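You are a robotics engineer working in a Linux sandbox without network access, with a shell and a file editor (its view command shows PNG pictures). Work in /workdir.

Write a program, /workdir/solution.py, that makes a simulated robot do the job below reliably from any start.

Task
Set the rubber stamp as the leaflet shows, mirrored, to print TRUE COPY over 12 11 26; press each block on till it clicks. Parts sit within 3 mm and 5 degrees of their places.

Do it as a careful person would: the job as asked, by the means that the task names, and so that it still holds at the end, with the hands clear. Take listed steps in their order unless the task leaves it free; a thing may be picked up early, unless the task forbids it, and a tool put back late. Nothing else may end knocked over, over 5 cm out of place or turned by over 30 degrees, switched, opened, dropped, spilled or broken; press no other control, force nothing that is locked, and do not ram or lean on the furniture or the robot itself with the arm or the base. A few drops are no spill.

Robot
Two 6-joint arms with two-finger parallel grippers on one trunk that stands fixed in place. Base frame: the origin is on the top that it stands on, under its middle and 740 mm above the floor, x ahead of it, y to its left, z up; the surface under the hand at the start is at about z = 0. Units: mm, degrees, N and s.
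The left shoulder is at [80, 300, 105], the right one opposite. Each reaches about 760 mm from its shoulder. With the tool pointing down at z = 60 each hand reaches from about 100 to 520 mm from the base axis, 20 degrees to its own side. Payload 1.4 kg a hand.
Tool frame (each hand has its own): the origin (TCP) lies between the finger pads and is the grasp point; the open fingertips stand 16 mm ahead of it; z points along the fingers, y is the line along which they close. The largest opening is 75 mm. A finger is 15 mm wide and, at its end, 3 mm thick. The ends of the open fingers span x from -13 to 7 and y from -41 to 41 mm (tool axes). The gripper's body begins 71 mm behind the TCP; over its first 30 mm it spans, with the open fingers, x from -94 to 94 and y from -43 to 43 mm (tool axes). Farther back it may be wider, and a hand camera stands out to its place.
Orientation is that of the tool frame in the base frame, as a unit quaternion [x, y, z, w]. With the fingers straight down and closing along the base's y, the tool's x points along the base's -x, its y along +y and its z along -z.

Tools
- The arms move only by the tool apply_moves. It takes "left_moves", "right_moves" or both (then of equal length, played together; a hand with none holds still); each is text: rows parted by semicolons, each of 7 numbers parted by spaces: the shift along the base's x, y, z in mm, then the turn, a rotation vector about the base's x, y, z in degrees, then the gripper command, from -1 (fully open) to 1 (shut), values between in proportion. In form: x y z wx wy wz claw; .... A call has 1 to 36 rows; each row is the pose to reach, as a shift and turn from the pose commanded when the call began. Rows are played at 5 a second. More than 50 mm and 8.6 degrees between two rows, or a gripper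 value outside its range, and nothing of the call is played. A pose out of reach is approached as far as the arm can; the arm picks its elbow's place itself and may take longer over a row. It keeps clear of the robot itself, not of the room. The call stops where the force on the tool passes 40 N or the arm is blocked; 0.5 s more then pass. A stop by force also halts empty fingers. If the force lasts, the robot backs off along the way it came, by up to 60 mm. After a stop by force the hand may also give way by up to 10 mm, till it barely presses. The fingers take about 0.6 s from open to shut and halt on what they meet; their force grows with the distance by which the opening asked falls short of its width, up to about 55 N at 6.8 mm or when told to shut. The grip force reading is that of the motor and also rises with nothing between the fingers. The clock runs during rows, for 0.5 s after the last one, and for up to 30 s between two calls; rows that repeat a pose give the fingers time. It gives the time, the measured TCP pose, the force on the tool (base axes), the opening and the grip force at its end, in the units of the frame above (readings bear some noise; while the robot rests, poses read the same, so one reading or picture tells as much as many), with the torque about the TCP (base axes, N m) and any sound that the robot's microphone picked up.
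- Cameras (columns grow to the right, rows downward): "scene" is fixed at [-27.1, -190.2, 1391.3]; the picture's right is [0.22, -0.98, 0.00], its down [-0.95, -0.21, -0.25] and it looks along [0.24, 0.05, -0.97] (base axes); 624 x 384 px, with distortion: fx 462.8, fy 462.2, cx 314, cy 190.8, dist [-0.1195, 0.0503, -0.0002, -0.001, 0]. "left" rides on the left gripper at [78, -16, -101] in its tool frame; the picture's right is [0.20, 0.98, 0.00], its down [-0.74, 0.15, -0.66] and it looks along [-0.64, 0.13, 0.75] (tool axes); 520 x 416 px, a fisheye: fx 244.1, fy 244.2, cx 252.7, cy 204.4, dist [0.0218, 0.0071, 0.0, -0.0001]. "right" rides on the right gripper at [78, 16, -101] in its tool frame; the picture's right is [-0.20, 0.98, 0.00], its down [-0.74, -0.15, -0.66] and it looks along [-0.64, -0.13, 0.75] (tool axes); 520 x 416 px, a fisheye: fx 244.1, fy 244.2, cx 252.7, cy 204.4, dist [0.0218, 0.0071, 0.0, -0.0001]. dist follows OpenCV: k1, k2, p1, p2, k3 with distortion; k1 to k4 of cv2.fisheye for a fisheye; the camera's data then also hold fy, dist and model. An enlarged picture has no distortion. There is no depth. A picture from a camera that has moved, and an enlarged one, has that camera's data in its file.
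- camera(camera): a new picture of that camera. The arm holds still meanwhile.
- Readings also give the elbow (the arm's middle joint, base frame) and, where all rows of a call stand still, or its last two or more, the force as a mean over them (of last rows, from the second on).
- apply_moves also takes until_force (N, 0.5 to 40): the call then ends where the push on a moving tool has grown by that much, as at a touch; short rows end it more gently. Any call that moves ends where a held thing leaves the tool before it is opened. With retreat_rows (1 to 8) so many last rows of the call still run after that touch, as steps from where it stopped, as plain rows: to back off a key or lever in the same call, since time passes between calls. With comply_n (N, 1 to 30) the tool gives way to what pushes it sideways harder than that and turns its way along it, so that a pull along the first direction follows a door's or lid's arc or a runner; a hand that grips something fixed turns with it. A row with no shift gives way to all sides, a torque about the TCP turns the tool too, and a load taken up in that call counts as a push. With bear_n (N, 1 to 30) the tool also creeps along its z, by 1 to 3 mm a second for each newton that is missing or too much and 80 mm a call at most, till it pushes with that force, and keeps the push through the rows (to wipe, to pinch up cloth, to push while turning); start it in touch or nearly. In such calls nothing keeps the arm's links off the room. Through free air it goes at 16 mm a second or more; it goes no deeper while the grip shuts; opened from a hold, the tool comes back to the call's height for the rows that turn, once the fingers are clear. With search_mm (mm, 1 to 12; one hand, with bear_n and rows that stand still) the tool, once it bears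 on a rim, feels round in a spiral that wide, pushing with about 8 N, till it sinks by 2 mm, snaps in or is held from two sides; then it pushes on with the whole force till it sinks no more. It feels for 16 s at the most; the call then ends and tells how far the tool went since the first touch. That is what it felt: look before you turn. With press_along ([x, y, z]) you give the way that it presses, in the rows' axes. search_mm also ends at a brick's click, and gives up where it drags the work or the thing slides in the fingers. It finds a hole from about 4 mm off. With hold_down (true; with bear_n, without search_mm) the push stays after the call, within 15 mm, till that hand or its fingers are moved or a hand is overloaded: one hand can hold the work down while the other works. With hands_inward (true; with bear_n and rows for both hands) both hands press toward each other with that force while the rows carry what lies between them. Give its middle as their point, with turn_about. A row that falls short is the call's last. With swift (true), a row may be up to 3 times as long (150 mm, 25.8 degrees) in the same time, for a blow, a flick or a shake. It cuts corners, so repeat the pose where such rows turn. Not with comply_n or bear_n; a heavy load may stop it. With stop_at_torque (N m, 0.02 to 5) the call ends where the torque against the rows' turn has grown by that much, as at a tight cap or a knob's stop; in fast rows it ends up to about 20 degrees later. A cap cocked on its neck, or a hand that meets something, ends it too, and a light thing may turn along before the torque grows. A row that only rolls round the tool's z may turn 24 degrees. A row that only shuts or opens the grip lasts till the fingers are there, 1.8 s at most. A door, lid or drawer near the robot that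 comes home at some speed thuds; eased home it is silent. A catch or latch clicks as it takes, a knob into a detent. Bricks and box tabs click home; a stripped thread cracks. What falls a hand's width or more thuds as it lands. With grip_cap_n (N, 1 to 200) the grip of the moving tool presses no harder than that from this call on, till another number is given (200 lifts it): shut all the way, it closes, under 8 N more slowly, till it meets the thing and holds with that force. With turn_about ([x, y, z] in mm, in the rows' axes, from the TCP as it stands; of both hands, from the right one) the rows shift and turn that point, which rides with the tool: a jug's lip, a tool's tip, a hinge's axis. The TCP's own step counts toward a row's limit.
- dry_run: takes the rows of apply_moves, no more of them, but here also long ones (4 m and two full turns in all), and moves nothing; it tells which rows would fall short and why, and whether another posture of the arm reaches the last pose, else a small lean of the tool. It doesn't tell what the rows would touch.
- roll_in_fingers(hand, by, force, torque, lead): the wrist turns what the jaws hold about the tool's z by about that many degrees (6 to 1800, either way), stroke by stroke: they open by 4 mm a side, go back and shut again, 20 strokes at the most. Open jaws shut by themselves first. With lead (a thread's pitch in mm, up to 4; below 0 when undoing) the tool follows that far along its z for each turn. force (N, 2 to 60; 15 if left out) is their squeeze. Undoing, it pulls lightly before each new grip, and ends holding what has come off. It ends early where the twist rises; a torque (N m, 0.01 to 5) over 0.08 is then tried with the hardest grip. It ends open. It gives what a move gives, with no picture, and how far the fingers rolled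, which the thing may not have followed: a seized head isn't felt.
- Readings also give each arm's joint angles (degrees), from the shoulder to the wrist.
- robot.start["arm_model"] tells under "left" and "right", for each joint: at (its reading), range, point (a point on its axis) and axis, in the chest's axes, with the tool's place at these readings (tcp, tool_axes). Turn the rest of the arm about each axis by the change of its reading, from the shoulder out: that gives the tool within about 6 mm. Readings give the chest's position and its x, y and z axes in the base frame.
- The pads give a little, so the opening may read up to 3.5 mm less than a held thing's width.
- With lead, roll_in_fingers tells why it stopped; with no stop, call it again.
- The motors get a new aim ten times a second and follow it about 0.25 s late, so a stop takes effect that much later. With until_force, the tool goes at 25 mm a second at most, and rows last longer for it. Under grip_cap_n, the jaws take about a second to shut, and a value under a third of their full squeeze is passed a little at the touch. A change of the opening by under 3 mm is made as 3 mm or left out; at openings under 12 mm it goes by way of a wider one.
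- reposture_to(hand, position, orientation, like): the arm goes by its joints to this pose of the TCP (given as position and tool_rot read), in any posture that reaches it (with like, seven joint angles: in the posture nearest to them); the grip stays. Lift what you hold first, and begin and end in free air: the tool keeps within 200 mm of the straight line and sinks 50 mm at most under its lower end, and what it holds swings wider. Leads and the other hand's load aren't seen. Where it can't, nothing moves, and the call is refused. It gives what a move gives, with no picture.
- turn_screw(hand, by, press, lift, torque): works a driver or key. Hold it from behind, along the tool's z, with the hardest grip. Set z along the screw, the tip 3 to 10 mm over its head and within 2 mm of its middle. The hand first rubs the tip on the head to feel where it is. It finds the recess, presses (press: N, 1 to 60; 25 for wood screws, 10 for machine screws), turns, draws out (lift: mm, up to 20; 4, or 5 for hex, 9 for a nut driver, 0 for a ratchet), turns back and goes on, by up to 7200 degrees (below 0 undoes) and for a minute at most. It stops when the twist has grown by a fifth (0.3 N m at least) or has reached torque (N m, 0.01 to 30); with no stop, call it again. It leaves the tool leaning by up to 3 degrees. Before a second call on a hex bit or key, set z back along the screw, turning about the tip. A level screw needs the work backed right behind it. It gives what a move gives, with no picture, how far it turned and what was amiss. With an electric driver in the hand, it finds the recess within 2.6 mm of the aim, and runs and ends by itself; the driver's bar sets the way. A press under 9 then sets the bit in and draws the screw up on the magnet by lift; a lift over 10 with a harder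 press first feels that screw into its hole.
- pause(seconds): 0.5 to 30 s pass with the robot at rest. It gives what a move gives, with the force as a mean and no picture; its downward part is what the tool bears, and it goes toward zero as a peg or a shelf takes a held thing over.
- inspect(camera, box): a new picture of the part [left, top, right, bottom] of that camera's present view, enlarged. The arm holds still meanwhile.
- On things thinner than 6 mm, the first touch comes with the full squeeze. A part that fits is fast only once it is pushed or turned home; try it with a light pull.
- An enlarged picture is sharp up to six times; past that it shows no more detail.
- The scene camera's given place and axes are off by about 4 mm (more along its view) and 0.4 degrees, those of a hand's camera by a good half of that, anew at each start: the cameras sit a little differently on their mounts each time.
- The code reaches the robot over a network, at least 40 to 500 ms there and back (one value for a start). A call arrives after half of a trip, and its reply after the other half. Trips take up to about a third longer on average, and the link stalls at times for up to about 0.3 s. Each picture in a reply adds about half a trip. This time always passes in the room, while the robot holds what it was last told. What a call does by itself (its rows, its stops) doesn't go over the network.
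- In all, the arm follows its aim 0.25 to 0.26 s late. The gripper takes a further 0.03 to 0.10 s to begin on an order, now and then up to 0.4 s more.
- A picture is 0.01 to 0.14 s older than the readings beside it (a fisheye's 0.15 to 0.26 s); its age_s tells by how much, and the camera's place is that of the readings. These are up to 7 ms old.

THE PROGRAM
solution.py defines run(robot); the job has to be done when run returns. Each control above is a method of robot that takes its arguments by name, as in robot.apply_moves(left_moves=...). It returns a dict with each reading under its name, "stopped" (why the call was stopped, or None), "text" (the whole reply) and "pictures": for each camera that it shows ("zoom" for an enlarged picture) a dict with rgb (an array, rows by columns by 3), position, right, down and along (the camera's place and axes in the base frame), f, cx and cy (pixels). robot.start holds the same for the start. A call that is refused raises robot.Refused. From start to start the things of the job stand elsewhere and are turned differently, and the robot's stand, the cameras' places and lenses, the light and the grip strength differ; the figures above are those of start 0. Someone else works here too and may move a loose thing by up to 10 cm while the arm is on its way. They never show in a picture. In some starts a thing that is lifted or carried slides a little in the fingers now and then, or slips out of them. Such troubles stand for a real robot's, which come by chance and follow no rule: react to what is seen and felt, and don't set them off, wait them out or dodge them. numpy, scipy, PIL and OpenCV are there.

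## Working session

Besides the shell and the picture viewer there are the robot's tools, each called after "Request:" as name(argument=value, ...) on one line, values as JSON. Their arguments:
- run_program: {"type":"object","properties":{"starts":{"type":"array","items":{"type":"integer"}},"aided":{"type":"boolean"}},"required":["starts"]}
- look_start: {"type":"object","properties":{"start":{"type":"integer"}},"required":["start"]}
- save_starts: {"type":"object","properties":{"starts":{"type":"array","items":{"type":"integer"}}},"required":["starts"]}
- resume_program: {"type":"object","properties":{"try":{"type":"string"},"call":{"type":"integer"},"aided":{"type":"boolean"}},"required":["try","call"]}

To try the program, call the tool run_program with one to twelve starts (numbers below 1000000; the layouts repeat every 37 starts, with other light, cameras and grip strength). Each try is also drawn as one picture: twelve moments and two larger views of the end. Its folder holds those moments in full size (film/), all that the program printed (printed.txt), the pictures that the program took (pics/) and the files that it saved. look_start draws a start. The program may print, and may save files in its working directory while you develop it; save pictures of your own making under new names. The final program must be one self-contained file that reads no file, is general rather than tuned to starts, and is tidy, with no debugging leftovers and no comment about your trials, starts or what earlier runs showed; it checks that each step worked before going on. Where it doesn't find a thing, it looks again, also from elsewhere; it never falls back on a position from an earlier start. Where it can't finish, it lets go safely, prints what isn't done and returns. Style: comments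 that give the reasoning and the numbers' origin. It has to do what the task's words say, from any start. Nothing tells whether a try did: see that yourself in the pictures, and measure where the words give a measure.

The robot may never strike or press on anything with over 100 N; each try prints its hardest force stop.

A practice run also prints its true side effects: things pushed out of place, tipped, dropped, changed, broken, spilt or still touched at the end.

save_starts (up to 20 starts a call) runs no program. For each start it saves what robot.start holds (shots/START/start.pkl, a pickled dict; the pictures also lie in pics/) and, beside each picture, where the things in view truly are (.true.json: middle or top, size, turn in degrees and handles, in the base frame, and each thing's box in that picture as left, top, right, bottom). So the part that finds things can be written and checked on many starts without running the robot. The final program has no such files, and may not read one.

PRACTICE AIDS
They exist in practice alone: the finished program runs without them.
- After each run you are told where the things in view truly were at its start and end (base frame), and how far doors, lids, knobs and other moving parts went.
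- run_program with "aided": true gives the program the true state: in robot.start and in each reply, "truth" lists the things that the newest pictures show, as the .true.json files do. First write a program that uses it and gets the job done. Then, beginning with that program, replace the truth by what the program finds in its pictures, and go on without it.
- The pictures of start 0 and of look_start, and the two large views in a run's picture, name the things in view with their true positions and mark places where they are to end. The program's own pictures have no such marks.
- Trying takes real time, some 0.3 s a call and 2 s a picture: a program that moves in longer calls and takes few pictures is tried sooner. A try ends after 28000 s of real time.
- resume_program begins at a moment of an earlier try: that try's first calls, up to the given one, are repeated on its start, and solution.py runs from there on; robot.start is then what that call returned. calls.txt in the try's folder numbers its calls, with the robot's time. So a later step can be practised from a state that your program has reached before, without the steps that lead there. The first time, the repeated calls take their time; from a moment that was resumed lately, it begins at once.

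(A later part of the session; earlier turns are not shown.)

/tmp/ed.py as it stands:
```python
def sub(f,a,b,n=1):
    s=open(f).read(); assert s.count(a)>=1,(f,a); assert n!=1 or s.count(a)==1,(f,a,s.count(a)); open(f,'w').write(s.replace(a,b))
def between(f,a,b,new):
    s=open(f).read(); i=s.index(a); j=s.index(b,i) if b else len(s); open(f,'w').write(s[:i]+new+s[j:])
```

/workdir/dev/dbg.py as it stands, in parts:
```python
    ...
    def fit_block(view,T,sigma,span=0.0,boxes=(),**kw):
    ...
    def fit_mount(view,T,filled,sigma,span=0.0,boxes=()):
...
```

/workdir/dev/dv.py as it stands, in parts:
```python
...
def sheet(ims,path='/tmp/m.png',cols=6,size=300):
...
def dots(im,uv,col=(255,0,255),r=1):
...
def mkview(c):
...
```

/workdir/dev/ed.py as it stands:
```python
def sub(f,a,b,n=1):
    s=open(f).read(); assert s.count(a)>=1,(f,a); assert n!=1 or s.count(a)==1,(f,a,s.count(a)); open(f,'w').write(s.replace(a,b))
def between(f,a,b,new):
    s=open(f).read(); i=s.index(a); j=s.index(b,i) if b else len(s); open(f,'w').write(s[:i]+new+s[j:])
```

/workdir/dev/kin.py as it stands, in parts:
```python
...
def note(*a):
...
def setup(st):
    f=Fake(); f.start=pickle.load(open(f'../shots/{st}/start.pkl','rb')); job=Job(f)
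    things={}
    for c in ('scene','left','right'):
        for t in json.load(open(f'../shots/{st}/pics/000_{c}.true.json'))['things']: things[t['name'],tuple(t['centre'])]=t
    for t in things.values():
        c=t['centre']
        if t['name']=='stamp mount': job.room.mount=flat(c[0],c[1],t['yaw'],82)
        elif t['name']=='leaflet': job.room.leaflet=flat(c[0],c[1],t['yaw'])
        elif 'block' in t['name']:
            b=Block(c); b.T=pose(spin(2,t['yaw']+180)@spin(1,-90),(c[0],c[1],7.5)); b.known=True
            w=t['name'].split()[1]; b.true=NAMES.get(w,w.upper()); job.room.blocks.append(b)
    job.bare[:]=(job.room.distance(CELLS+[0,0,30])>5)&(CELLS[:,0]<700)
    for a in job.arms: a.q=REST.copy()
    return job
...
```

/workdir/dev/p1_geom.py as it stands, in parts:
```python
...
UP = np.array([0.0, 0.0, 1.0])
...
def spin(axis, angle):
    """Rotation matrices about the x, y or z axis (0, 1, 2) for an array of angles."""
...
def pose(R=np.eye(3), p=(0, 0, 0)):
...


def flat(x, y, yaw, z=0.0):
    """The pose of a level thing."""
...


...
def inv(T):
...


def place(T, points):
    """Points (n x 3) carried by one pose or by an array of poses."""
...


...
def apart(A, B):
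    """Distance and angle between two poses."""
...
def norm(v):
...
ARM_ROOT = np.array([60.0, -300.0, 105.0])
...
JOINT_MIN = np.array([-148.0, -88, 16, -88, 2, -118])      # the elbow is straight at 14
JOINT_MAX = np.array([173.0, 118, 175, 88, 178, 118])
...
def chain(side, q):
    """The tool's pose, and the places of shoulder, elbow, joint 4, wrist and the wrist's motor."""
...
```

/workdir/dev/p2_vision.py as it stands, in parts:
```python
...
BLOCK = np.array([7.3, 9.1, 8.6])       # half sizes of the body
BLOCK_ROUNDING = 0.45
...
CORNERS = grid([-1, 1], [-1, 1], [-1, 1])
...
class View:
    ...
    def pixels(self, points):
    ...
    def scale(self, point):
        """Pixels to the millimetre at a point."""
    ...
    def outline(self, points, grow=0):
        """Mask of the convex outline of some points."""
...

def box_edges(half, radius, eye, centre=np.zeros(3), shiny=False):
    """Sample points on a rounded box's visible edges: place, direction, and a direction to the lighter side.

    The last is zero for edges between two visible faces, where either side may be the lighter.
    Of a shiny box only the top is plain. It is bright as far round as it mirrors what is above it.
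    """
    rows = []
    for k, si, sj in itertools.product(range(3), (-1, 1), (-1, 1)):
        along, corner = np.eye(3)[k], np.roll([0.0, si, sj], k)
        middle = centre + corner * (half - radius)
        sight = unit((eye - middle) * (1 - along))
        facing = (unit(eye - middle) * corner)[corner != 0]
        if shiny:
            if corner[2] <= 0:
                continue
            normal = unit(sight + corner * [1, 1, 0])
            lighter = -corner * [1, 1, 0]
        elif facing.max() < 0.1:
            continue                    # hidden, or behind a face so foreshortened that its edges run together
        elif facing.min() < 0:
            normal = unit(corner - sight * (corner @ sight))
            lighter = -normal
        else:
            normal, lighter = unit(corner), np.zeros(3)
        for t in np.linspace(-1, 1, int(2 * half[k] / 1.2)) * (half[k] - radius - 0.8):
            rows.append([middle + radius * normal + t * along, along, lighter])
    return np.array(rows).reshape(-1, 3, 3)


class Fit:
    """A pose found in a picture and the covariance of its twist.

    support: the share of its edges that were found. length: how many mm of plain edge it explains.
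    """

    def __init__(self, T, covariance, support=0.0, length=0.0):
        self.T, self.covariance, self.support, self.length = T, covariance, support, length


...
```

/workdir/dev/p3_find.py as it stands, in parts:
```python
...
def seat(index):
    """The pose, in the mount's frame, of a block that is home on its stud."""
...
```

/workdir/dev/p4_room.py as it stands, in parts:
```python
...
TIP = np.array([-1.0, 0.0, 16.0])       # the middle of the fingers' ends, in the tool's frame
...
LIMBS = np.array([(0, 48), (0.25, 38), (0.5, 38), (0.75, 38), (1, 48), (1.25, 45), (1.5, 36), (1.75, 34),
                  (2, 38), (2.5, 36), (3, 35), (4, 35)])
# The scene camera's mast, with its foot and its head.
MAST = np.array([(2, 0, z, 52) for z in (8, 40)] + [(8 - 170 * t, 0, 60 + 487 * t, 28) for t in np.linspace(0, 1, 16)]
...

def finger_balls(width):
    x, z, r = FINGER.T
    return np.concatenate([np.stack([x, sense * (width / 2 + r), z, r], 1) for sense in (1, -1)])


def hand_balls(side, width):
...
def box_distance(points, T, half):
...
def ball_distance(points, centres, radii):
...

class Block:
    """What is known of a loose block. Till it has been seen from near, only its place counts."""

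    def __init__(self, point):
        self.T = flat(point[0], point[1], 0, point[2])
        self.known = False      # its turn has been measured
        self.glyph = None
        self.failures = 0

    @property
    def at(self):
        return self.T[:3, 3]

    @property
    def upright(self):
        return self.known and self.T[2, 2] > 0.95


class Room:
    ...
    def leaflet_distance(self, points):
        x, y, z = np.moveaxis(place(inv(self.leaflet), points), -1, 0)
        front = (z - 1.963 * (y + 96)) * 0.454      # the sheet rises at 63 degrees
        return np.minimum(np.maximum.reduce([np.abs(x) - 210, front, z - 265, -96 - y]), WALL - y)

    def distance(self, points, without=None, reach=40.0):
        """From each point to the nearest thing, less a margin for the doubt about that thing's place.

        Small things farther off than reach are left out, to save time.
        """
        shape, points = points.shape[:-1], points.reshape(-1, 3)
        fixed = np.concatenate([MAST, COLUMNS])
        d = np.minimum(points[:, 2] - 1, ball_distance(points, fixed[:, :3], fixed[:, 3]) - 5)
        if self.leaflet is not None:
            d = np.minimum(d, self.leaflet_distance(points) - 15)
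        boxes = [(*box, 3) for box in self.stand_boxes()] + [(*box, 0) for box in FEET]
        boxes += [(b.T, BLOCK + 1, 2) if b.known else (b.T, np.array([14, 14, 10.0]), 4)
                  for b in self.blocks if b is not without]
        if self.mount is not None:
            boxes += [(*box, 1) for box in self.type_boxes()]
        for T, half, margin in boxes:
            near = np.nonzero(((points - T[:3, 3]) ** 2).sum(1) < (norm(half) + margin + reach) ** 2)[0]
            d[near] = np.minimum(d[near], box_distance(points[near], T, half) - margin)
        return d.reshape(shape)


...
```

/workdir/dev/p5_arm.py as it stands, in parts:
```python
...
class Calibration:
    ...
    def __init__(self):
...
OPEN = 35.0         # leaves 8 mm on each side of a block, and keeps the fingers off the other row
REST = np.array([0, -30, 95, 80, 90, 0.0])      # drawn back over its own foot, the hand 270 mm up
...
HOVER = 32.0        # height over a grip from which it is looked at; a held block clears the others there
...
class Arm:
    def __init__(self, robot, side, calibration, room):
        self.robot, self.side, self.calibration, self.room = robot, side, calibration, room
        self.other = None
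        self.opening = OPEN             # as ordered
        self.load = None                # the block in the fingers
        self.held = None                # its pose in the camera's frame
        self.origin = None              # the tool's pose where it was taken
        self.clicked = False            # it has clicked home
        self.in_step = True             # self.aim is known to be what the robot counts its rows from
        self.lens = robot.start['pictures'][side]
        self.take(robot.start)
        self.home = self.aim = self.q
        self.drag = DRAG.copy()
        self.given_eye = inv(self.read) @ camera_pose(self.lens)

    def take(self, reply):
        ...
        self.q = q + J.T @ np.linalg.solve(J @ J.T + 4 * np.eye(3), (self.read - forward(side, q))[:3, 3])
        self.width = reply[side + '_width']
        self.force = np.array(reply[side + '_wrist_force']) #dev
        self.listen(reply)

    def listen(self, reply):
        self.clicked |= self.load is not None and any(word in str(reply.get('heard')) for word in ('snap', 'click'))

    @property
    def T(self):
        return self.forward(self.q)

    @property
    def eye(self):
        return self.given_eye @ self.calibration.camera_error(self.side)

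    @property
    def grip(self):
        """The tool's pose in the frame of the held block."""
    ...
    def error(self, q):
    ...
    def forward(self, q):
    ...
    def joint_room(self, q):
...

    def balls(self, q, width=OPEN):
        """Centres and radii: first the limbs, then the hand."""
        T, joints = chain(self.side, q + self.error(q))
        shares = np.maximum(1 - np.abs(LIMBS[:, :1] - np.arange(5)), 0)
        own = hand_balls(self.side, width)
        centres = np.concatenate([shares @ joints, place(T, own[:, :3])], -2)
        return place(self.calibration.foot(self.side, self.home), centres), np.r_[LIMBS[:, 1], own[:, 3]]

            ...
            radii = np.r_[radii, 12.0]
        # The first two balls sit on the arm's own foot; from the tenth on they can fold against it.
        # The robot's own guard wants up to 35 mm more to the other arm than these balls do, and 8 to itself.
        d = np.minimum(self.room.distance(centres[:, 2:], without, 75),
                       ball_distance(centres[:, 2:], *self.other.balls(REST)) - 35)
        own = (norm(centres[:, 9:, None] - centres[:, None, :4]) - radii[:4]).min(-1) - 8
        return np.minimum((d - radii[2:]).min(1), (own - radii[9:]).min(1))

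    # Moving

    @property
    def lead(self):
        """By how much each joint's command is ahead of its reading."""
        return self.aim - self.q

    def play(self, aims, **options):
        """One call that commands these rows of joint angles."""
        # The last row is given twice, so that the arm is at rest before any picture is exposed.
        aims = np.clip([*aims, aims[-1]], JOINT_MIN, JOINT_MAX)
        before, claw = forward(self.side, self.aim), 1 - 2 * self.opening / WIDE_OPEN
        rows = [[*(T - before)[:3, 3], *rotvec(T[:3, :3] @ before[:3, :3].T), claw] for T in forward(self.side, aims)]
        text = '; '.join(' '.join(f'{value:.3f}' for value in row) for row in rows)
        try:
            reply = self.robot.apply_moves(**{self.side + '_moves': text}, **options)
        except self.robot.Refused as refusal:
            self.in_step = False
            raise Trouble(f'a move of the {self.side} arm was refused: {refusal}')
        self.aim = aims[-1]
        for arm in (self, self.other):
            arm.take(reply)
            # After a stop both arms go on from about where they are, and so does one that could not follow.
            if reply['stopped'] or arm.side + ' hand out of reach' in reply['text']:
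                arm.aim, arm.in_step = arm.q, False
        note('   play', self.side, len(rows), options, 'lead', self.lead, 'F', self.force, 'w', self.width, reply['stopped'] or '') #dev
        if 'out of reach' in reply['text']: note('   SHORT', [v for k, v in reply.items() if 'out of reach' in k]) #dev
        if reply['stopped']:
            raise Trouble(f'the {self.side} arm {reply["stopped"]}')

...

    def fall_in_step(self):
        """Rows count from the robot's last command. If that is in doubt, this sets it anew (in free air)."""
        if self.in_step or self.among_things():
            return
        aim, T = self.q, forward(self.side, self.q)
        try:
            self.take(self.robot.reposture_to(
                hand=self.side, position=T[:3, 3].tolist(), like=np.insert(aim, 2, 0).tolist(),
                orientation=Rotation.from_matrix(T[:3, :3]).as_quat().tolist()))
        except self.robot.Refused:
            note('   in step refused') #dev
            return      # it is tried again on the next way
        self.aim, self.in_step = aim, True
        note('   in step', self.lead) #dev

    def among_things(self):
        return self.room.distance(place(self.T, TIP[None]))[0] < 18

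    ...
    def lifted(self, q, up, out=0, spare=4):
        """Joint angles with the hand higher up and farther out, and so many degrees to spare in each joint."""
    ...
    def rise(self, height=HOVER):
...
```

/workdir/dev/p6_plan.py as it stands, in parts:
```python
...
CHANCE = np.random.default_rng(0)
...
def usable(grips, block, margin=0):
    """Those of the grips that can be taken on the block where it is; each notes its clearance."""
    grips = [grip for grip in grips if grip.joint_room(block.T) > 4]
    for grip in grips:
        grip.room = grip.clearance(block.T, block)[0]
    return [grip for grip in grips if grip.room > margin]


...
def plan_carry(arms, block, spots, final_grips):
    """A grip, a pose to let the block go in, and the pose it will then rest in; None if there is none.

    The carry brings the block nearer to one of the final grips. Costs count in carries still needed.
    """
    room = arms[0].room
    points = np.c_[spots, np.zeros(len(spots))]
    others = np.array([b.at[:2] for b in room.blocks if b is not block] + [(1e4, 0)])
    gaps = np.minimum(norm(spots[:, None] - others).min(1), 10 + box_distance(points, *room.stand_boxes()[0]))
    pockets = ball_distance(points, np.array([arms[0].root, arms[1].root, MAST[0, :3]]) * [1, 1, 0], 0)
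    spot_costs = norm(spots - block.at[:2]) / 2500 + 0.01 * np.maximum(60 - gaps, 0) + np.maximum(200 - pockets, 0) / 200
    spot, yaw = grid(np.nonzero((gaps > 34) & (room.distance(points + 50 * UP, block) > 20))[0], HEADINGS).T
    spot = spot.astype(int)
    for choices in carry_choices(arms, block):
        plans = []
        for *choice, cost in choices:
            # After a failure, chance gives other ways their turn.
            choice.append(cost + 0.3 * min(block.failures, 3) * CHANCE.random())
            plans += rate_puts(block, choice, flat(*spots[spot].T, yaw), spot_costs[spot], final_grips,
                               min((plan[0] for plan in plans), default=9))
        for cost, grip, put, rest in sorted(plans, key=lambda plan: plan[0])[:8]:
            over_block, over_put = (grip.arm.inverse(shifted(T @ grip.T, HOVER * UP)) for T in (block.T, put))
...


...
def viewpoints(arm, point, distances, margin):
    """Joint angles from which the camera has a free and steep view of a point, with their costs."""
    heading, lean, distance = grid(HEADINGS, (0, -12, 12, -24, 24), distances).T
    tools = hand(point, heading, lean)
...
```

```bash
cd /workdir/dev; cat > /tmp/a.py <<'EOF'
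exec(open('ed.py').read())
f='p4_room.py'
between(f,"# The scene camera's mast","def finger_balls",'''# The mast between the arms, with its foot and its head.
MAST = np.array([(2, 0, z, 52) for z in (8, 40)] + [(8 - 170 * t, 0, 60 + 487 * t, 27) for t in np.linspace(0, 1, 16)]
                + [(-115, y, 665, 70) for y in (-45, 0, 45)])
# The column under each arm, and the thin plate that it stands on (pose, half sizes).
COLUMNS = np.array([(60, y, z, 37) for y in (-300, 300) for z in (8, 35, 62)])
FEET = [(flat(60, y, 0), np.array([36.0, 100.0, 3.0])) for y in (-300, 300)]
WALL = 190.0        # it stands at least this far behind the leaflet's middle
WALL_SKEW = 0.2     # and may run so much askew to the leaflet, either way


''')
sub(f,'''class Block:
''','''def mast_distance(points):
    foot = np.hypot(np.maximum(norm(points[..., :2]) - 46, 0), np.maximum(points[..., 2] - 44, 0))
    clamp = box_distance(points, flat(-7, 0, 0), np.array([28, 20, 93.0]))
    return np.minimum.reduce([foot, clamp, ball_distance(points, MAST[2:, :3], MAST[2:, 3])])


def guard_distance(points):
    """From the zones round the arms' feet and the mast that the robot keeps its arms out of (found with dry_run)."""
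    x, y, z = np.moveaxis(points, -1, 0)
    feet = np.sqrt((x - 60) ** 2 + np.maximum(np.abs(np.abs(y) - 300) - 70, 0) ** 2 + (z - 37) ** 2) - 48
    return np.minimum(feet, mast_distance(points) - 8)


class Block:
''')
between(f,"    def __init__(self, point):","    @property\n    def at",'''    def __init__(self, point, seen_from):
        self.T = flat(point[0], point[1], 0, point[2])
        self.seen_from = seen_from      # the camera's distance when its place was taken
        self.known = False              # its turn has been measured since it last moved
        self.real = False               # it has once been measured, so it is no mere patch of like colour
        self.glyph = None
        self.failures = self.carries = 0
        self.tried = []                 # poses of the tool with which a step has failed

    @property
    def bother(self):
        """How much chance should have a say in what is tried next, from 0 to 3."""
        return min(self.failures + self.carries // 3, 3)

''')
sub(f,'''        return np.minimum(np.maximum.reduce([np.abs(x) - 210, front, z - 265, -96 - y]), WALL - y)
''','''        roots = place(inv(self.leaflet), ARM_ROOT * [[1, 1, 1], [1, -1, 1]])    # the wall leaves these 150 mm
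        skew = np.clip((WALL - 150 - roots[:, 1]) / (np.abs(roots[:, 0]) + 1), 0, WALL_SKEW).min()
        return np.minimum(np.maximum.reduce([np.abs(x) - 210, front, z - 265, -96 - y]), WALL - skew * np.abs(x) - y)
''')
sub(f,'''        fixed = np.concatenate([MAST, COLUMNS])
        d = np.minimum(points[:, 2] - 1, ball_distance(points, fixed[:, :3], fixed[:, 3]) - 5)
''','''        d = np.minimum(mast_distance(points), ball_distance(points, COLUMNS[:, :3], COLUMNS[:, 3])) - 3
        d = np.minimum(d, points[:, 2] - 1)
''')
f='p5_arm.py'
between(f,"    def balls(self, q, width=OPEN):","    # Moving",'''    def read_balls(self, q, width=OPEN):
        """Centres and radii: first the limbs, then the hand."""
        T, joints = chain(self.side, q)
        shares = np.maximum(1 - np.abs(LIMBS[:, :1] - np.arange(5)), 0)
        own = hand_balls(self.side, width)
        return np.concatenate([shares @ joints, place(T, own[:, :3])], -2), np.r_[LIMBS[:, 1], own[:, 3]]

    def balls(self, q, width=OPEN):
        centres, radii = self.read_balls(q + self.error(q), width)
        return place(self.calibration.foot(self.side, self.home), centres), radii

    def guard_clearance(self, q):
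        """How far the robot's own guard, which goes by the readings, is from holding the arm back."""
        centres, radii = self.read_balls(q)
        radii[[len(LIMBS) - 1, -1]] = 44, 11    # it makes more of the wrist's motor and less of the camera
        # The first two balls sit on the arm's own foot; from the tenth on they can fold against the upper arm.
        folded = (norm(centres[:, 9:, None] - centres[:, None, :4]) - radii[:4]).min(-1) - 8
        return np.minimum((guard_distance(centres[:, 2:]) - radii[2:]).min(1), (folded - radii[9:]).min(1))

    def clearance(self, q, without=None, loaded=False):
        """The least distance of arm, hand and load from everything else, for rows of joint angles.

        The other arm counts as at rest, for that is where it goes before this one moves.
        """
        centres, radii = self.balls(q)
        if loaded:
            centres = np.concatenate([centres, place(self.forward(q), TIP + 2 * UP)[:, None]], 1)
            radii = np.r_[radii, 12.0]
        # The guard wants up to 35 mm more between the arms than these balls do.
        d = np.minimum(self.room.distance(centres[:, 2:], without, 75),
                       ball_distance(centres[:, 2:], *self.other.balls(REST)) - 35)
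        return np.minimum((d - radii[2:]).min(1), self.guard_clearance(q))

''')
sub(f,'''        self.lens = robot''','''        self.way_back = None            # joint angles from just before it was held back, while it is so
        self.lens = robot''')
sub(f,'''        self.aim = aims[-1]
        for arm in (self, self.other):
            arm.take(reply)
''','''        way, self.aim = np.array([self.q, *aims]), aims[-1]
        for arm in (self, self.other):
            arm.take(reply)
''')
sub(f,'''        note('   play',''','''        if self.side + ' hand out of reach' not in reply['text']:
            self.way_back = None
        elif self.way_back is None:
            self.way_back = way[max(norm(way - self.q).argmin() - 2, 0)]
        note('   play',''')
between(f,"    def fall_in_step(self):","    def among_things",'''    def reposture(self, q):
        """Goes by the joints to angles that are near by. Tells whether the robot did."""
        T = forward(self.side, q)
        try:
            reply = self.robot.reposture_to(
                hand=self.side, position=T[:3, 3].tolist(), like=np.insert(q, 2, 0).tolist(),
                orientation=Rotation.from_matrix(T[:3, :3]).as_quat().tolist())
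        except self.robot.Refused as refusal:
            note('   reposture refused', q - self.q, refusal) #dev
            return False
        self.take(reply)
        self.in_step = not reply.get('stopped') and np.abs(self.q - q).max() < 4
        self.aim = q if self.in_step else self.q
        note('   in step', self.in_step, q - self.q) #dev
        return self.in_step

    def fall_in_step(self):
        """Rows count from the robot's last command. If that is in doubt, this sets it anew (in free air)."""
        if not self.in_step and not self.among_things():
            self.reposture(self.q)

    def get_clear(self):
        """Lifts the hand from among the things. At a joint's end or at the guard, rows may not move it at all."""
        if self.way_back is not None:
            for q in (self.way_back, self.lifted(self.q, 10), self.lifted(self.q, HOVER, 15)):
                if self.reposture(np.clip(q, JOINT_MIN + 3, JOINT_MAX - 3)):
                    break
            self.way_back = None
        for _ in range(2):
            if self.among_things():
                self.rise()
        self.fall_in_step()

''')
f='p6_plan.py'
sub(f,'''    grips = [grip for grip in grips if grip.joint_room(block.T) > 4]
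''','''    grips = [grip for grip in grips if grip.joint_room(block.T) > 4
             and not any(np.all(np.less(apart(block.T @ grip.T, T), (10, 8))) for T in block.tried)]
''')
sub(f,"0.3 * min(block.failures, 3) * CHANCE","0.3 * block.bother * CHANCE")
sub(f,"(0, -12, 12, -24, 24), distances","(0, -12, 12, -24, 24, -36, 36, -48), distances")
sub('kin.py','Block(c)','Block(c,100)')
EOF
python3 - < /tmp/a.py; time bash kall.sh
grep -h "LOST" /workdir/runs/0{19,20,21}_*/notes.txt
```

```text
0 set 14 carries 19 t 23 10 []
1 set 14 carries 19 t 22 10 []
2 set 14 carries 15 t 18 10 []
3 set 14 carries 20 t 25 10 []
4 set 14 carries 19 t 24 10 []
5 set 14 carries 20 t 21 45 []
6 set 14 carries 23 t 27 10 []
7 set 14 carries 20 t 24 10 []
8 set 14 carries 20 t 24 10 []
9 set 14 carries 21 t 26 0 []
10 set 14 carries 17 t 21 10 []
11 set 14 carries 16 t 18 10 []
12 set 12 carries 19 t 23 10 [('none', 'R')]
13 set 14 carries 17 t 17 10 []
14 set 13 carries 19 t 25 10 [('none', '6')]
15 set 14 carries 19 t 24 10 []
16 set 14 carries 19 t 24 10 []
17 set 14 carries 18 t 23 10 []
18 set 14 carries 21 t 26 20 []
19 set 14 carries 19 t 25 10 []
20 set 14 carries 19 t 23 10 []
21 set 13 carries 19 t 23 10 [('none', 'U')]
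22 set 14 carries 16 t 20 10 []
23 set 14 carries 22 t 27 10 []
[805] LOST [420.23 467.41  52.7 ] [-342.19   51.63  -29.3 ]
[68] LOST [ 322.38 -254.93   56.8 ] [279.27  67.25 -25.2 ]
[166] LOST [ 252.91 -136.25  106.49] [159.18   1.62  24.49]
real	4m38.018s
user	8m59.407s
sys	0m8.662s
```

```bash
cd /workdir/dev; ls /tmp/cap_* | tr '\n' ' '; cat > /tmp/a.py <<'EOF'
exec(open('dv.py').read())
import collections
for f in sorted(glob.glob('/tmp/cap_021*.pkl')):
    C=pickle.load(open(f,'rb'))
    for side in ('right','left'):
        rows=[]
        for c in C:
            if c['side']!=side or c['kind'] not in('confirm','look_at') or c['T'] is None or c.get('support',1)<0.4: continue
            v=mkview(c); T=c['T']; s=v.scale(T[:3,3])
            tint=v.greenness+0.25*v.warmth
            body=v.outline(place(T,CORNERS*(BLOCK-1)))&~(cv2.dilate(v.red.astype(np.uint8),np.ones((int(3*s)|1,)*2))>0)&~v.covered
            ring=v.outline(place(T,CORNERS*(BLOCK+12)))&~v.outline(place(T,CORNERS*(BLOCK+3.5)))&~v.covered
            if body.sum()<50 or ring.sum()<50: continue
            sel=tint>0.1
            ref=np.median(tint[sel]) if sel.mean()>0.01 else np.nan
            rows.append([ref,np.percentile(tint,90),*np.percentile(tint[ring],[10,50]),*np.percentile(tint[body],[3,50,97]),np.percentile(v.greenness[body],3),v.table_green])
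        if rows:
            r=np.array(rows); print(f[9:-4],side[0],len(r),'ref',np.nanpercentile(r[:,0],[0,50,100]),'p90',np.percentile(r[:,1],[0,50,100]),'ring10',np.percentile(r[:,2],[10,50]),'body97',np.percentile(r[:,6],[50,95]),'g3',np.percentile(r[:,7],[5]))
EOF
python3 - < /tmp/a.py
```

```text
/tmp/cap_012_start0.pkl /tmp/cap_012_start22.pkl /tmp/cap_012_start3.pkl /tmp/cap_012_start9.pkl /tmp/cap_020_start1.pkl /tmp/cap_020_start22.pkl /tmp/cap_020_start3.pkl /tmp/cap_020_start5.pkl /tmp/cap_020_start9.pkl /tmp/cap_021_start0.pkl /tmp/cap_021_start10.pkl /tmp/cap_021_start12.pkl /tmp/cap_021_start14.pkl /tmp/cap_021_start18.pkl /tmp/cap_021_start2.pkl /tmp/cap_021_start21.pkl /tmp/cap_021_start4.pkl /tmp/cap_021_start5.pkl /tmp/cap_021_start6.pkl /tmp/cap_021_start7.pkl /tmp/cap_021_start8.pkl 021_start0 r 50 ref [0.18 0.22 0.26] p90 [0.21 0.25 0.3 ] ring10 [0.17 0.2 ] body97 [0.05 0.07] g3 [-0.04]
021_start0 l 26 ref [0.19 0.22 0.27] p90 [0.21 0.26 0.29] ring10 [0.18 0.19] body97 [0.05 0.09] g3 [-0.04]
021_start10 r 1 ref [0.18 0.18 0.18] p90 [0.21 0.21 0.21] ring10 [0.15 0.15] body97 [0.1 0.1] g3 [-0.06]
021_start12 r 60 ref [0.2  0.26 0.32] p90 [0.24 0.31 0.36] ring10 [0.2  0.24] body97 [0.1  0.13] g3 [-0.]
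021_start12 l 16 ref [0.2  0.23 0.27] p90 [0.23 0.28 0.31] ring10 [0.18 0.2 ] body97 [0.09 0.12] g3 [-0.03]
021_start14 r 70 ref [0.17 0.21 0.26] p90 [0.2  0.24 0.28] ring10 [0.05 0.17] body97 [0.04 0.06] g3 [-0.08]
021_start14 l 25 ref [0.18 0.22 0.25] p90 [0.2  0.25 0.28] ring10 [0.14 0.2 ] body97 [0.03 0.05] g3 [-0.11]
021_start18 r 11 ref [0.18 0.2  0.22] p90 [0.22 0.24 0.28] ring10 [0.12 0.16] body97 [0.04 0.09] g3 [-0.11]
021_start18 l 36 ref [0.16 0.21 0.27] p90 [0.2  0.24 0.3 ] ring10 [0.16 0.18] body97 [0.05 0.06] g3 [-0.09]
021_start2 r 43 ref [0.12 0.18 0.23] p90 [0.16 0.21 0.26] ring10 [0.11 0.15] body97 [0.03 0.05] g3 [-0.1]
021_start2 l 19 ref [0.13 0.17 0.23] p90 [0.16 0.2  0.26] ring10 [0.11 0.14] body97 [0.04 0.06] g3 [-0.09]
021_start21 r 35 ref [0.16 0.2  0.24] p90 [0.18 0.23 0.26] ring10 [0.15 0.18] body97 [0.02 0.05] g3 [-0.12]
021_start21 l 33 ref [0.14 0.18 0.22] p90 [0.17 0.21 0.26] ring10 [0.13 0.16] body97 [0.01 0.02] g3 [-0.12]
021_start4 r 52 ref [0.17 0.2  0.28] p90 [0.19 0.26 0.3 ] ring10 [0.16 0.2 ] body97 [0.04 0.06] g3 [-0.06]
021_start4 l 19 ref [0.18 0.21 0.26] p90 [0.21 0.25 0.31] ring10 [0.17 0.2 ] body97 [0.07 0.1 ] g3 [-0.03]
021_start5 r 45 ref [0.14 0.18 0.23] p90 [0.17 0.22 0.26] ring10 [0.14 0.16] body97 [0.03 0.06] g3 [-0.1]
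021_start5 l 34 ref [0.13 0.18 0.21] p90 [0.15 0.21 0.25] ring10 [0.12 0.15] body97 [0.03 0.07] g3 [-0.11]
021_start6 r 55 ref [0.18 0.24 0.27] p90 [0.22 0.26 0.29] ring10 [0.16 0.21] body97 [0.05 0.08] g3 [-0.08]
021_start6 l 25 ref [0.19 0.23 0.27] p90 [0.22 0.26 0.29] ring10 [0.18 0.2 ] body97 [0.04 0.05] g3 [-0.08]
021_start7 r 29 ref [0.22 0.27 0.34] p90 [0.25 0.31 0.36] ring10 [0.2  0.25] body97 [0.11 0.14] g3 [0.03]
021_start7 l 24 ref [0.2  0.26 0.3 ] p90 [0.24 0.3  0.34] ring10 [0.13 0.22] body97 [0.11 0.14] g3 [0.]
021_start8 r 45 ref [0.18 0.21 0.25] p90 [0.22 0.26 0.28] ring10 [0.16 0.17] body97 [0.02 0.05] g3 [-0.08]
021_start8 l 32 ref [0.17 0.21 0.26] p90 [0.2  0.24 0.29] ring10 [0.15 0.17] body97 [0.06 0.09] g3 [-0.06]
```

```bash
cd /workdir/dev; cat > /tmp/a.py <<'EOF'
exec(open('ed.py').read())
between('p2_vision.py',"        # The green table is in every picture","        self.red =",'''        # The green table is in every picture and serves as the measure for cast and exposure. In this tint,
        # which warm or cold light hardly changes, it has 0.13 to 0.31, and cream some 0.17 less.
        self.tint = self.greenness + self.warmth / 4
        table = self.tint > 0.1
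        usual = np.median(self.tint[table]) if table.mean() > 0.01 else 0.22
        self.table = self.tint > 0.7 * usual - 0.035
        self.table_light = np.median(green[self.table]) if self.table.mean() > 0.01 else 80.0
''')
exec(open('dv.py').read())
note=lambda *a:None
import collections
res=collections.defaultdict(list)
for f in ['021_start5','021_start2','021_start12','021_start14','020_start5']:
    C=pickle.load(open(f'/tmp/cap_{f}.pkl','rb'))
    for c in C:
        if c['kind'] not in('confirm','measure_load'): continue
        v=mkview(c); base=v.relief
        for K in (0,0.6,1.2):
            v.relief=base*(1-K*np.clip(v.tint,-0.05,0.4))
            fit=fit_block(v,c['T0'],c['sigma'],c['span'],c['boxes'])
            bad=fit_block(v,c['T0']@pose(spin(np.abs(c['T0'][2,:3]).argmax(),25)),c['sigma'],c['span'],c['boxes']) if c['kind']=='confirm' else fit
            res[c['kind'],K].append((fit.support,fit.length,*apart(fit.T,c['T']),bad.support*(apart(bad.T,fit.T)[1]>5)))
for k,v in res.items():
    v=np.array(v); print(k,len(v),'support',np.percentile(v[:,0],[3,10,25,50]),'len',np.percentile(v[:,1],[3,10,50]),'d',np.percentile(v[:,2],[50,90]),np.percentile(v[:,3],[50,90]),'bad',np.percentile(v[:,4],[50,90,100]))
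a=np.array(res['confirm',0]); 
for i in np.nonzero(a[:,0]<0.68)[0]: print(i,[np.array(res['confirm',K][i][:4]).round(2).tolist() for K in (0,0.6,1.2)])
EOF
python3 - < /tmp/a.py
```

```text
('confirm', 0) 198 support [0.61 0.71 0.8  0.86] len [49.24 60.62 87.31] d [0. 0.] [0. 0.] bad [0.24 0.35 0.72]
('confirm', 0.6) 198 support [0.59 0.71 0.8  0.86] len [50.05 60.03 86.71] d [0.15 0.37] [0.07 0.41] bad [0.24 0.39 0.72]
('confirm', 1.2) 198 support [0.63 0.72 0.8  0.86] len [52.86 61.57 86.2 ] d [0.26 0.7 ] [0.13 0.69] bad [0.25 0.37 0.72]
('measure_load', 0) 213 support [0. 0. 0. 0.] len [0. 0. 0.] d [0.43 2.05] [0.23 1.8 ] bad [0. 0. 0.]
('measure_load', 0.6) 213 support [0. 0. 0. 0.] len [0. 0. 0.] d [0.76 2.81] [0.56 2.33] bad [0. 0. 0.]
('measure_load', 1.2) 213 support [0. 0. 0. 0.] len [0. 0. 0.] d [0.83 2.96] [0.64 2.27] bad [0. 0. 0.]
20 [[0.45, 42.99, 1.08, 0.7], [0.71, 63.35, 5.17, 3.04], [0.69, 63.25, 5.32, 2.9]]
21 [[0.47, 44.07, 0.36, 0.67], [0.48, 44.37, 1.2, 0.88], [0.6, 48.29, 0.46, 0.26]]
22 [[0.55, 48.9, 1.49, 0.44], [0.46, 43.04, 2.45, 1.58], [0.71, 64.39, 6.72, 1.83]]
23 [[0.54, 49.23, 0.2, 1.32], [0.57, 48.36, 0.73, 1.74], [0.53, 45.5, 0.26, 1.16]]
24 [[0.6, 49.84, 0.0, 0.0], [0.58, 49.99, 0.86, 0.57], [0.59, 50.98, 1.25, 0.46]]
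31 [[0.67, 56.84, 0.0, 0.0], [0.76, 64.3, 2.13, 1.85], [0.76, 65.42, 2.06, 1.84]]
161 [[0.67, 58.65, 0.69, 0.88], [0.72, 60.17, 2.72, 1.87], [0.77, 60.77, 0.05, 0.11]]
171 [[0.58, 49.24, 3.37, 0.38], [0.72, 62.97, 6.22, 1.86], [0.72, 63.84, 6.2, 1.81]]
172 [[0.65, 58.5, 0.0, 0.0], [0.66, 58.25, 1.57, 1.8], [0.72, 64.91, 1.51, 1.95]]
173 [[0.61, 54.59, 0.0, 0.0], [0.64, 55.21, 0.1, 0.05], [0.59, 54.25, 0.68, 0.22]]
174 [[0.67, 60.46, 0.0, 0.0], [0.69, 61.13, 0.08, 0.63], [0.72, 57.92, 1.68, 1.93]]
175 [[0.67, 59.33, 0.0, 0.0], [0.69, 62.51, 0.27, 0.18], [0.66, 60.89, 0.35, 0.12]]
182 [[0.66, 57.29, 0.0, 0.0], [0.72, 62.33, 0.42, 0.37], [0.72, 61.65, 0.54, 0.52]]
185 [[0.65, 58.42, 0.0, 0.0], [0.59, 52.64, 1.99, 1.36], [0.63, 56.01, 3.3, 2.66]]
186 [[0.65, 57.07, 0.0, 0.0], [0.58, 53.65, 0.33, 0.32], [0.76, 66.17, 3.39, 3.5]]
187 [[0.65, 56.92, 0.0, 0.0], [0.66, 59.72, 0.23, 0.09], [0.67, 57.59, 0.07, 0.03]]
188 [[0.67, 61.66, 0.0, 0.0], [0.65, 57.73, 1.22, 1.82], [0.7, 61.13, 1.27, 1.87]]
197 [[0.67, 61.15, 0.0, 0.0], [0.73, 65.86, 0.32, 0.16], [0.73, 65.83, 0.23, 0.18]]
```

```bash
cd /workdir/dev; cat > /tmp/a.py <<'EOF'
exec(open('dv.py').read())
note=lambda *a:None
L=[]
for f in ['021_start5','021_start2','021_start12','021_start14','020_start5']:
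    L+=[c for c in pickle.load(open(f'/tmp/cap_{f}.pkl','rb')) if c['kind']=='confirm']
ims=[]
for i in (20,22,23,171,185,186):
    c=L[i]; v=mkview(c); base=v.relief
    u=v.pixels(c['T0'][:3,3]); h=int(22*v.scale(c['T0'][:3,3])); x0,y0=np.maximum((u-h).astype(int),0)
    im=np.ascontiguousarray(np.clip(v.raw*(110/v.table_light),0,255).astype(np.uint8))
    Z=3; im=cv2.resize(im,None,fx=Z,fy=Z,interpolation=cv2.INTER_CUBIC); fits=[]
    for K in (0,1.2):
        v.relief=base*(1-K*np.clip(v.tint,-0.05,0.4)); fits.append(fit_block(v,c['T0'],c['sigma'],c['span'],c['boxes']))
    v.f*=Z; v.centre=v.centre*Z+1
    for fit,col in zip(fits,((255,0,255),(0,0,255))):
        e=box_edges(BLOCK,BLOCK_ROUNDING,place(inv(fit.T),v.eye)); dots(im,v.pixels(place(fit.T,e[:,0])),col,1.5)
        print(i,(fit.T-c['T0'])[:3,3],round(fit.support,2),'eye',v.eye-fit.T[:3,3])
    ims.append(im[y0*Z:(y0+2*h)*Z,x0*Z:(x0+2*h)*Z])
sheet(ims,cols=3,size=400)
EOF
python3 - < /tmp/a.py
```

```text
20 [ 3.58 -0.28  2.66] 0.45 eye [ 86.79 -89.06  77.27]
20 [1.6  2.51 0.14] 0.69 eye [ 88.77 -91.84  79.79]
22 [ 3.8  -0.55  2.23] 0.55 eye [ 86.83 -89.17  77.14]
22 [ 0.8   3.01 -0.16] 0.71 eye [ 89.83 -92.73  79.53]
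23 [ 3.09 -0.96  2.44] 0.54 eye [ 89.82 -85.87  78.94]
23 [ 3.13 -1.    2.45] 0.53 eye [ 89.77 -85.83  78.93]
171 [-1.48  0.24  1.79] 0.58 eye [ -75.63 -111.25   77.18]
171 [0.06 2.   0.17] 0.72 eye [ -77.16 -113.01   78.79]
185 [ 2.13 -1.81  0.76] 0.65 eye [  71.93 -106.54   77.31]
185 [ 0.48  0.75 -0.5 ] 0.63 eye [  73.58 -109.1    78.56]
186 [ 1.05 -2.41  1.04] 0.65 eye [  71.79 -107.23   75.63]
186 [-0.52 -0.21 -0.99] 0.76 eye [  73.35 -109.44   77.66]
```

View /tmp/m.png

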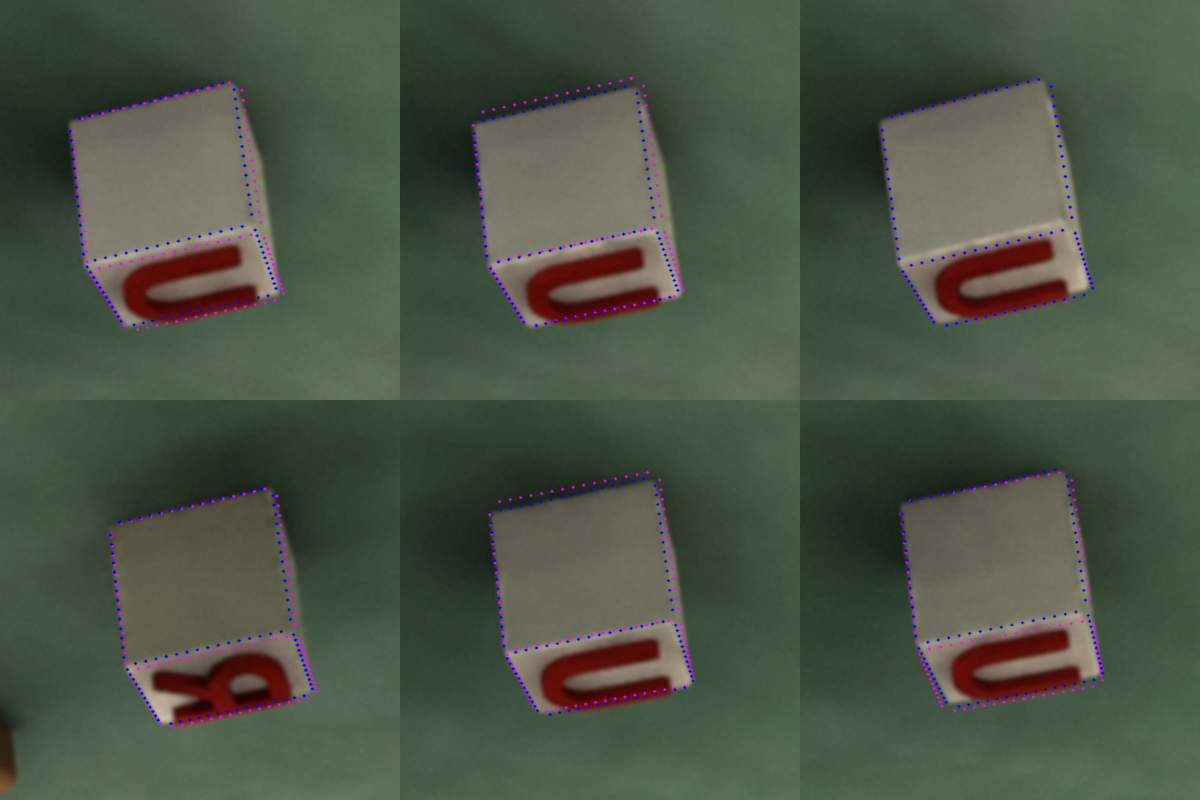

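```bash
cd /workdir/dev; cat > /tmp/a.py <<'EOF'
exec(open('dv.py').read())
note=lambda *a:None
import collections,inspect
src=open('p2_vision.py').read(); src=src[src.index('def box_edges'):src.index('class Fit')]
src=src.replace("elif facing.max() < 0.1:","elif SKIP(facing):")
exec(src)
V={'cur':lambda f:f.max()<0.1,'sil':lambda f:f.max()<0 or 0<=f.min()<0.1,'both':lambda f:f.max()<0.03,'none':lambda f:f.max()<0.1 or 0.02<=f.min()<0.1}
res=collections.defaultdict(list)
for f in ['021_start5','021_start2','021_start12','021_start14','020_start5','021_start6','021_start7']:
    for c in pickle.load(open(f'/tmp/cap_{f}.pkl','rb')):
        if c['kind']!='confirm' or c['support']<0.35: continue
        v=mkview(c); base=v.relief
        e=np.abs(place(inv(c['T0']),v.eye)); fc=(e-BLOCK)/norm(e)
        if not ((fc>0)&(fc<0.13)).any(): continue
        for name,SKIP in V.items():
          for K in (0,1.2):
            v.relief=base*(1-K*np.clip(v.tint,-0.05,0.4))
            fit=fit_block(v,c['T0'],c['sigma'],c['span'],c['boxes'])
            res[name,K].append((fit.support,fit.length,(fit.T-c['T0'])[2,3],apart(fit.T,c['T0'])[1]))
for k,v in res.items():
    v=np.array(v); print(k,len(v),'support',np.percentile(v[:,0],[0,3,10,25,50]),'len',np.percentile(v[:,1],[3,10,50]).round(),'dz',np.percentile(v[:,2],[2,10,50,90,98]),'rot',np.percentile(v[:,3],[50,90]))
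EOF
python3 - < /tmp/a.py
```

```text
('cur', 0) 260 support [0.45 0.65 0.73 0.81 0.86] len [49. 62. 87.] dz [-1.77 -0.75  0.42  1.73  2.55] rot [0.99 2.1 ]
('cur', 1.2) 260 support [0.53 0.64 0.73 0.8  0.86] len [51. 63. 87.] dz [-1.39 -0.58  0.5   1.64  2.68] rot [1.   2.26]
('sil', 0) 260 support [0.62 0.78 0.84 0.92 0.97] len [75. 83. 97.] dz [-2.91 -1.65 -0.34  0.92  1.81] rot [0.92 2.02]
('sil', 1.2) 260 support [0.63 0.8  0.85 0.93 0.98] len [78. 86. 97.] dz [-2.84 -1.62 -0.28  0.97  1.85] rot [0.93 2.01]
('both', 0) 260 support [0.52 0.66 0.75 0.81 0.86] len [58. 68. 95.] dz [-2.15 -0.9   0.34  1.53  2.19] rot [0.97 2.1 ]
('both', 1.2) 260 support [0.54 0.69 0.76 0.81 0.86] len [60. 68. 92.] dz [-1.75 -0.82  0.42  1.52  2.18] rot [1.   2.08]
('none', 0) 260 support [0.63 0.74 0.83 0.97 1.  ] len [35. 50. 70.] dz [-1.7  -0.91  0.05  1.29  2.2 ] rot [0.79 1.7 ]
('none', 1.2) 260 support [0.64 0.74 0.88 0.98 1.  ] len [35. 52. 72.] dz [-2.41 -0.99  0.05  1.4   2.11] rot [0.78 1.6 ]
```

```bash
cd /workdir/dev; cat > ev_held.py <<'EOF'
exec(open('dv.py').read())
note=lambda *a:None
import collections
src=open('p2_vision.py').read(); src=src[src.index('def box_edges'):src.index('class Fit')]
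src=src.replace("elif facing.max() < 0.1:","elif SKIP(facing):")
exec(src)
V={'cur':lambda f:f.max()<0.1,'sil':lambda f:f.max()<0 or 0<=f.min()<0.1,'none':lambda f:f.max()<0.1 or 0.02<=f.min()<0.1}
res=collections.defaultdict(list)
for f in sorted(glob.glob('/tmp/cap_021_*.pkl')):
    C=pickle.load(open(f,'rb'))
    for s in pickle.load(open(f'/workdir/runs/{f[9:-4]}/sets.pkl','rb')):
        cs=[c for c in C if c['k']==s['call']]
        if len(cs)!=2: continue
        m,h=cs; vm,vh=mkview(m),mkview(h); base=vh.relief
        def rel(M,H): return place(inv(inv(vm.camera)@M@seat(s['index']))@inv(vh.camera)@H,-BLOCK[2]*UP)
        ok=h['support']>=0.68 and h['length']>=18
        r0=rel(m['T'],h['T'] if ok else h['T0'])
        for name,SKIP in V.items():
            fm=fit_mount(vm,m['T0'],m['filled'],m['sigma'],m['span'],m['boxes'])
            res['mount',name].append((fm.support,fm.length,*(s['seated'][:3]+rel(fm.T,h['T'] if ok else h['T0'])-r0)))
            for K in (0,1.2):
                vh.relief=base*(1-K*np.clip(vh.tint,-0.05,0.4))
                fh=fit_block(vh,h['T0'],h['sigma'],h['span'],h['boxes']); good=fh.support>=0.68 and fh.length>=18
                res['held',name,K].append((fh.support,fh.length,*(s['seated'][:3]+rel(m['T'],fh.T if good else h['T0'])-r0)))
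for k,v in res.items():
    v=np.array(v); print(k,len(v),'support',np.percentile(v[:,0],[0,3,10,25,50]),'len',np.percentile(v[:,1],[3,10,50]).round(),'mean',v[:,2:].mean(0),'sd',v[:,2:].std(0))
EOF
python3 ev_held.py
```

```text
('mount', 'cur') 113 support [0.54 0.61 0.65 0.69 0.73] len [151. 178. 258.] mean [0.13 0.14 1.46] sd [1.18 0.56 0.72]
('held', 'cur', 0) 113 support [0.27 0.39 0.74 0.85 0.92] len [21. 28. 40.] mean [0.13 0.14 1.46] sd [1.18 0.56 0.72]
('held', 'cur', 1.2) 113 support [0.25 0.45 0.74 0.84 0.91] len [21. 26. 40.] mean [0.13 0.14 1.49] sd [1.23 0.56 0.76]
('mount', 'sil') 113 support [0.63 0.67 0.7  0.73 0.77] len [172. 182. 295.] mean [0.19 0.06 1.62] sd [1.22 0.62 0.84]
('held', 'sil', 0) 113 support [0.21 0.5  0.73 0.88 0.97] len [25. 30. 39.] mean [-0.26  0.3   0.75] sd [0.98 0.59 0.74]
('held', 'sil', 1.2) 113 support [0.37 0.52 0.79 0.86 0.97] len [24. 29. 39.] mean [-0.21  0.31  0.78] sd [0.92 0.64 0.73]
('mount', 'none') 113 support [0.64 0.67 0.7  0.73 0.77] len [151. 178. 242.] mean [0.15 0.1  1.59] sd [1.25 0.61 0.79]
('held', 'none', 0) 113 support [0.24 0.36 0.78 0.94 1.  ] len [16. 25. 35.] mean [-0.01  0.2   1.22] sd [1.13 0.56 0.83]
('held', 'none', 1.2) 113 support [0.36 0.51 0.78 0.9  0.97] len [17. 23. 35.] mean [-0.04  0.22  1.29] sd [1.25 0.57 0.85]
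```

```bash
cd /workdir/dev; cat > /tmp/a.py <<'EOF'
exec(open('dv.py').read())
for st in range(0,24,2):
    p=pickle.load(open(f'../shots/{st}/start.pkl','rb'))['pictures']['scene']; print(st,np.array(p['position']).round(),np.array(p['along']).round(2),np.array(p['right']).round(2),round(p['f']),p['rgb'].shape)
s,L=pickle.load(open('../runs/021_start7/log.pkl','rb'))
n=0
for name,kw,r in L:
    if name=='inspect' and (kw['camera']=='scene' or kw['box'][0]==100):
        p=r['pictures']['zoom']; print(kw,p['f'],cv2.imdecode(np.frombuffer(p['rgb'],np.uint8),1).shape); n+=1
        if n>2: break
# spread of blocks
P=[];D=[]
for st in range(24):
    th={}
    for c in ('scene','left','right'):
        for t in json.load(open(f'../shots/{st}/pics/000_{c}.true.json'))['things']:
            if 'block' in t['name']: th[tuple(t['centre'])]=1
    p=np.array(list(th)); P+=list(p); d=norm(p[:,None]-p)+999*np.eye(len(p)); D.append(d.min().round())
P=np.array(P); print(P.min(0),P.max(0),D)
EOF
python3 - < /tmp/a.py
```

```text
0 [ -27. -190. 1391.] [ 0.24  0.05 -0.97] [ 0.22 -0.98  0.  ] 463 (384, 624, 3)
2 [-101. -123.  973.] [ 0.35  0.08 -0.93] [ 0.21 -0.98  0.  ] 410 (384, 624, 3)
4 [-317. -398.  811.] [ 0.53  0.47 -0.7 ] [ 0.66 -0.75  0.  ] 463 (384, 624, 3)
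6 [-202.  435.  926.] [ 0.3  -0.5  -0.81] [-0.86 -0.51  0.  ] 463 (384, 624, 3)
8 [-364. -275.  691.] [ 0.72  0.35 -0.59] [ 0.43 -0.9   0.  ] 440 (384, 624, 3)
10 [-473. -265.  742.] [ 0.69  0.3  -0.66] [ 0.4  -0.92  0.  ] 397 (384, 624, 3)
12 [ -432. -1091.   685.] [ 0.57  0.71 -0.4 ] [ 0.78 -0.63  0.  ] 463 (384, 624, 3)
14 [-172.  543.  849.] [ 0.38 -0.54 -0.75] [-0.81 -0.58  0.  ] 448 (384, 624, 3)
16 [-291.  356.  866.] [ 0.5  -0.46 -0.74] [-0.68 -0.73  0.  ] 463 (384, 624, 3)
18 [-675.  225.  893.] [ 0.8   0.06 -0.59] [ 0.07 -1.    0.  ] 463 (384, 624, 3)
20 [-51.  34. 995.] [ 0.31 -0.05 -0.95] [-0.16 -0.99  0.  ] 463 (384, 624, 3)
22 [-178.  597.  714.] [ 0.43 -0.69 -0.59] [-0.85 -0.53  0.  ] 463 (384, 624, 3)
{'camera': 'scene', 'box': [0, 0, 624, 384]} 432.0 (382, 624, 3)
{'camera': 'scene', 'box': [0, 0, 624, 384]} 432.0 (382, 624, 3)
{'camera': 'left', 'box': [100, 0, 410, 310]} 264.3 (520, 520, 3)
[ -18. -493.    7.] [644. 481.   7.] [np.float64(49.0), np.float64(43.0), np.float64(57.0), np.float64(56.0), np.float64(50.0), np.float64(57.0), np.float64(53.0), np.float64(43.0), np.float64(42.0), np.float64(52.0), np.float64(46.0), np.float64(45.0), np.float64(43.0), np.float64(44.0), np.float64(42.0), np.float64(49.0), np.float64(53.0), np.float64(57.0), np.float64(49.0), np.float64(49.0), np.float64(45.0), np.float64(55.0), np.float64(55.0), np.float64(48.0)]
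```

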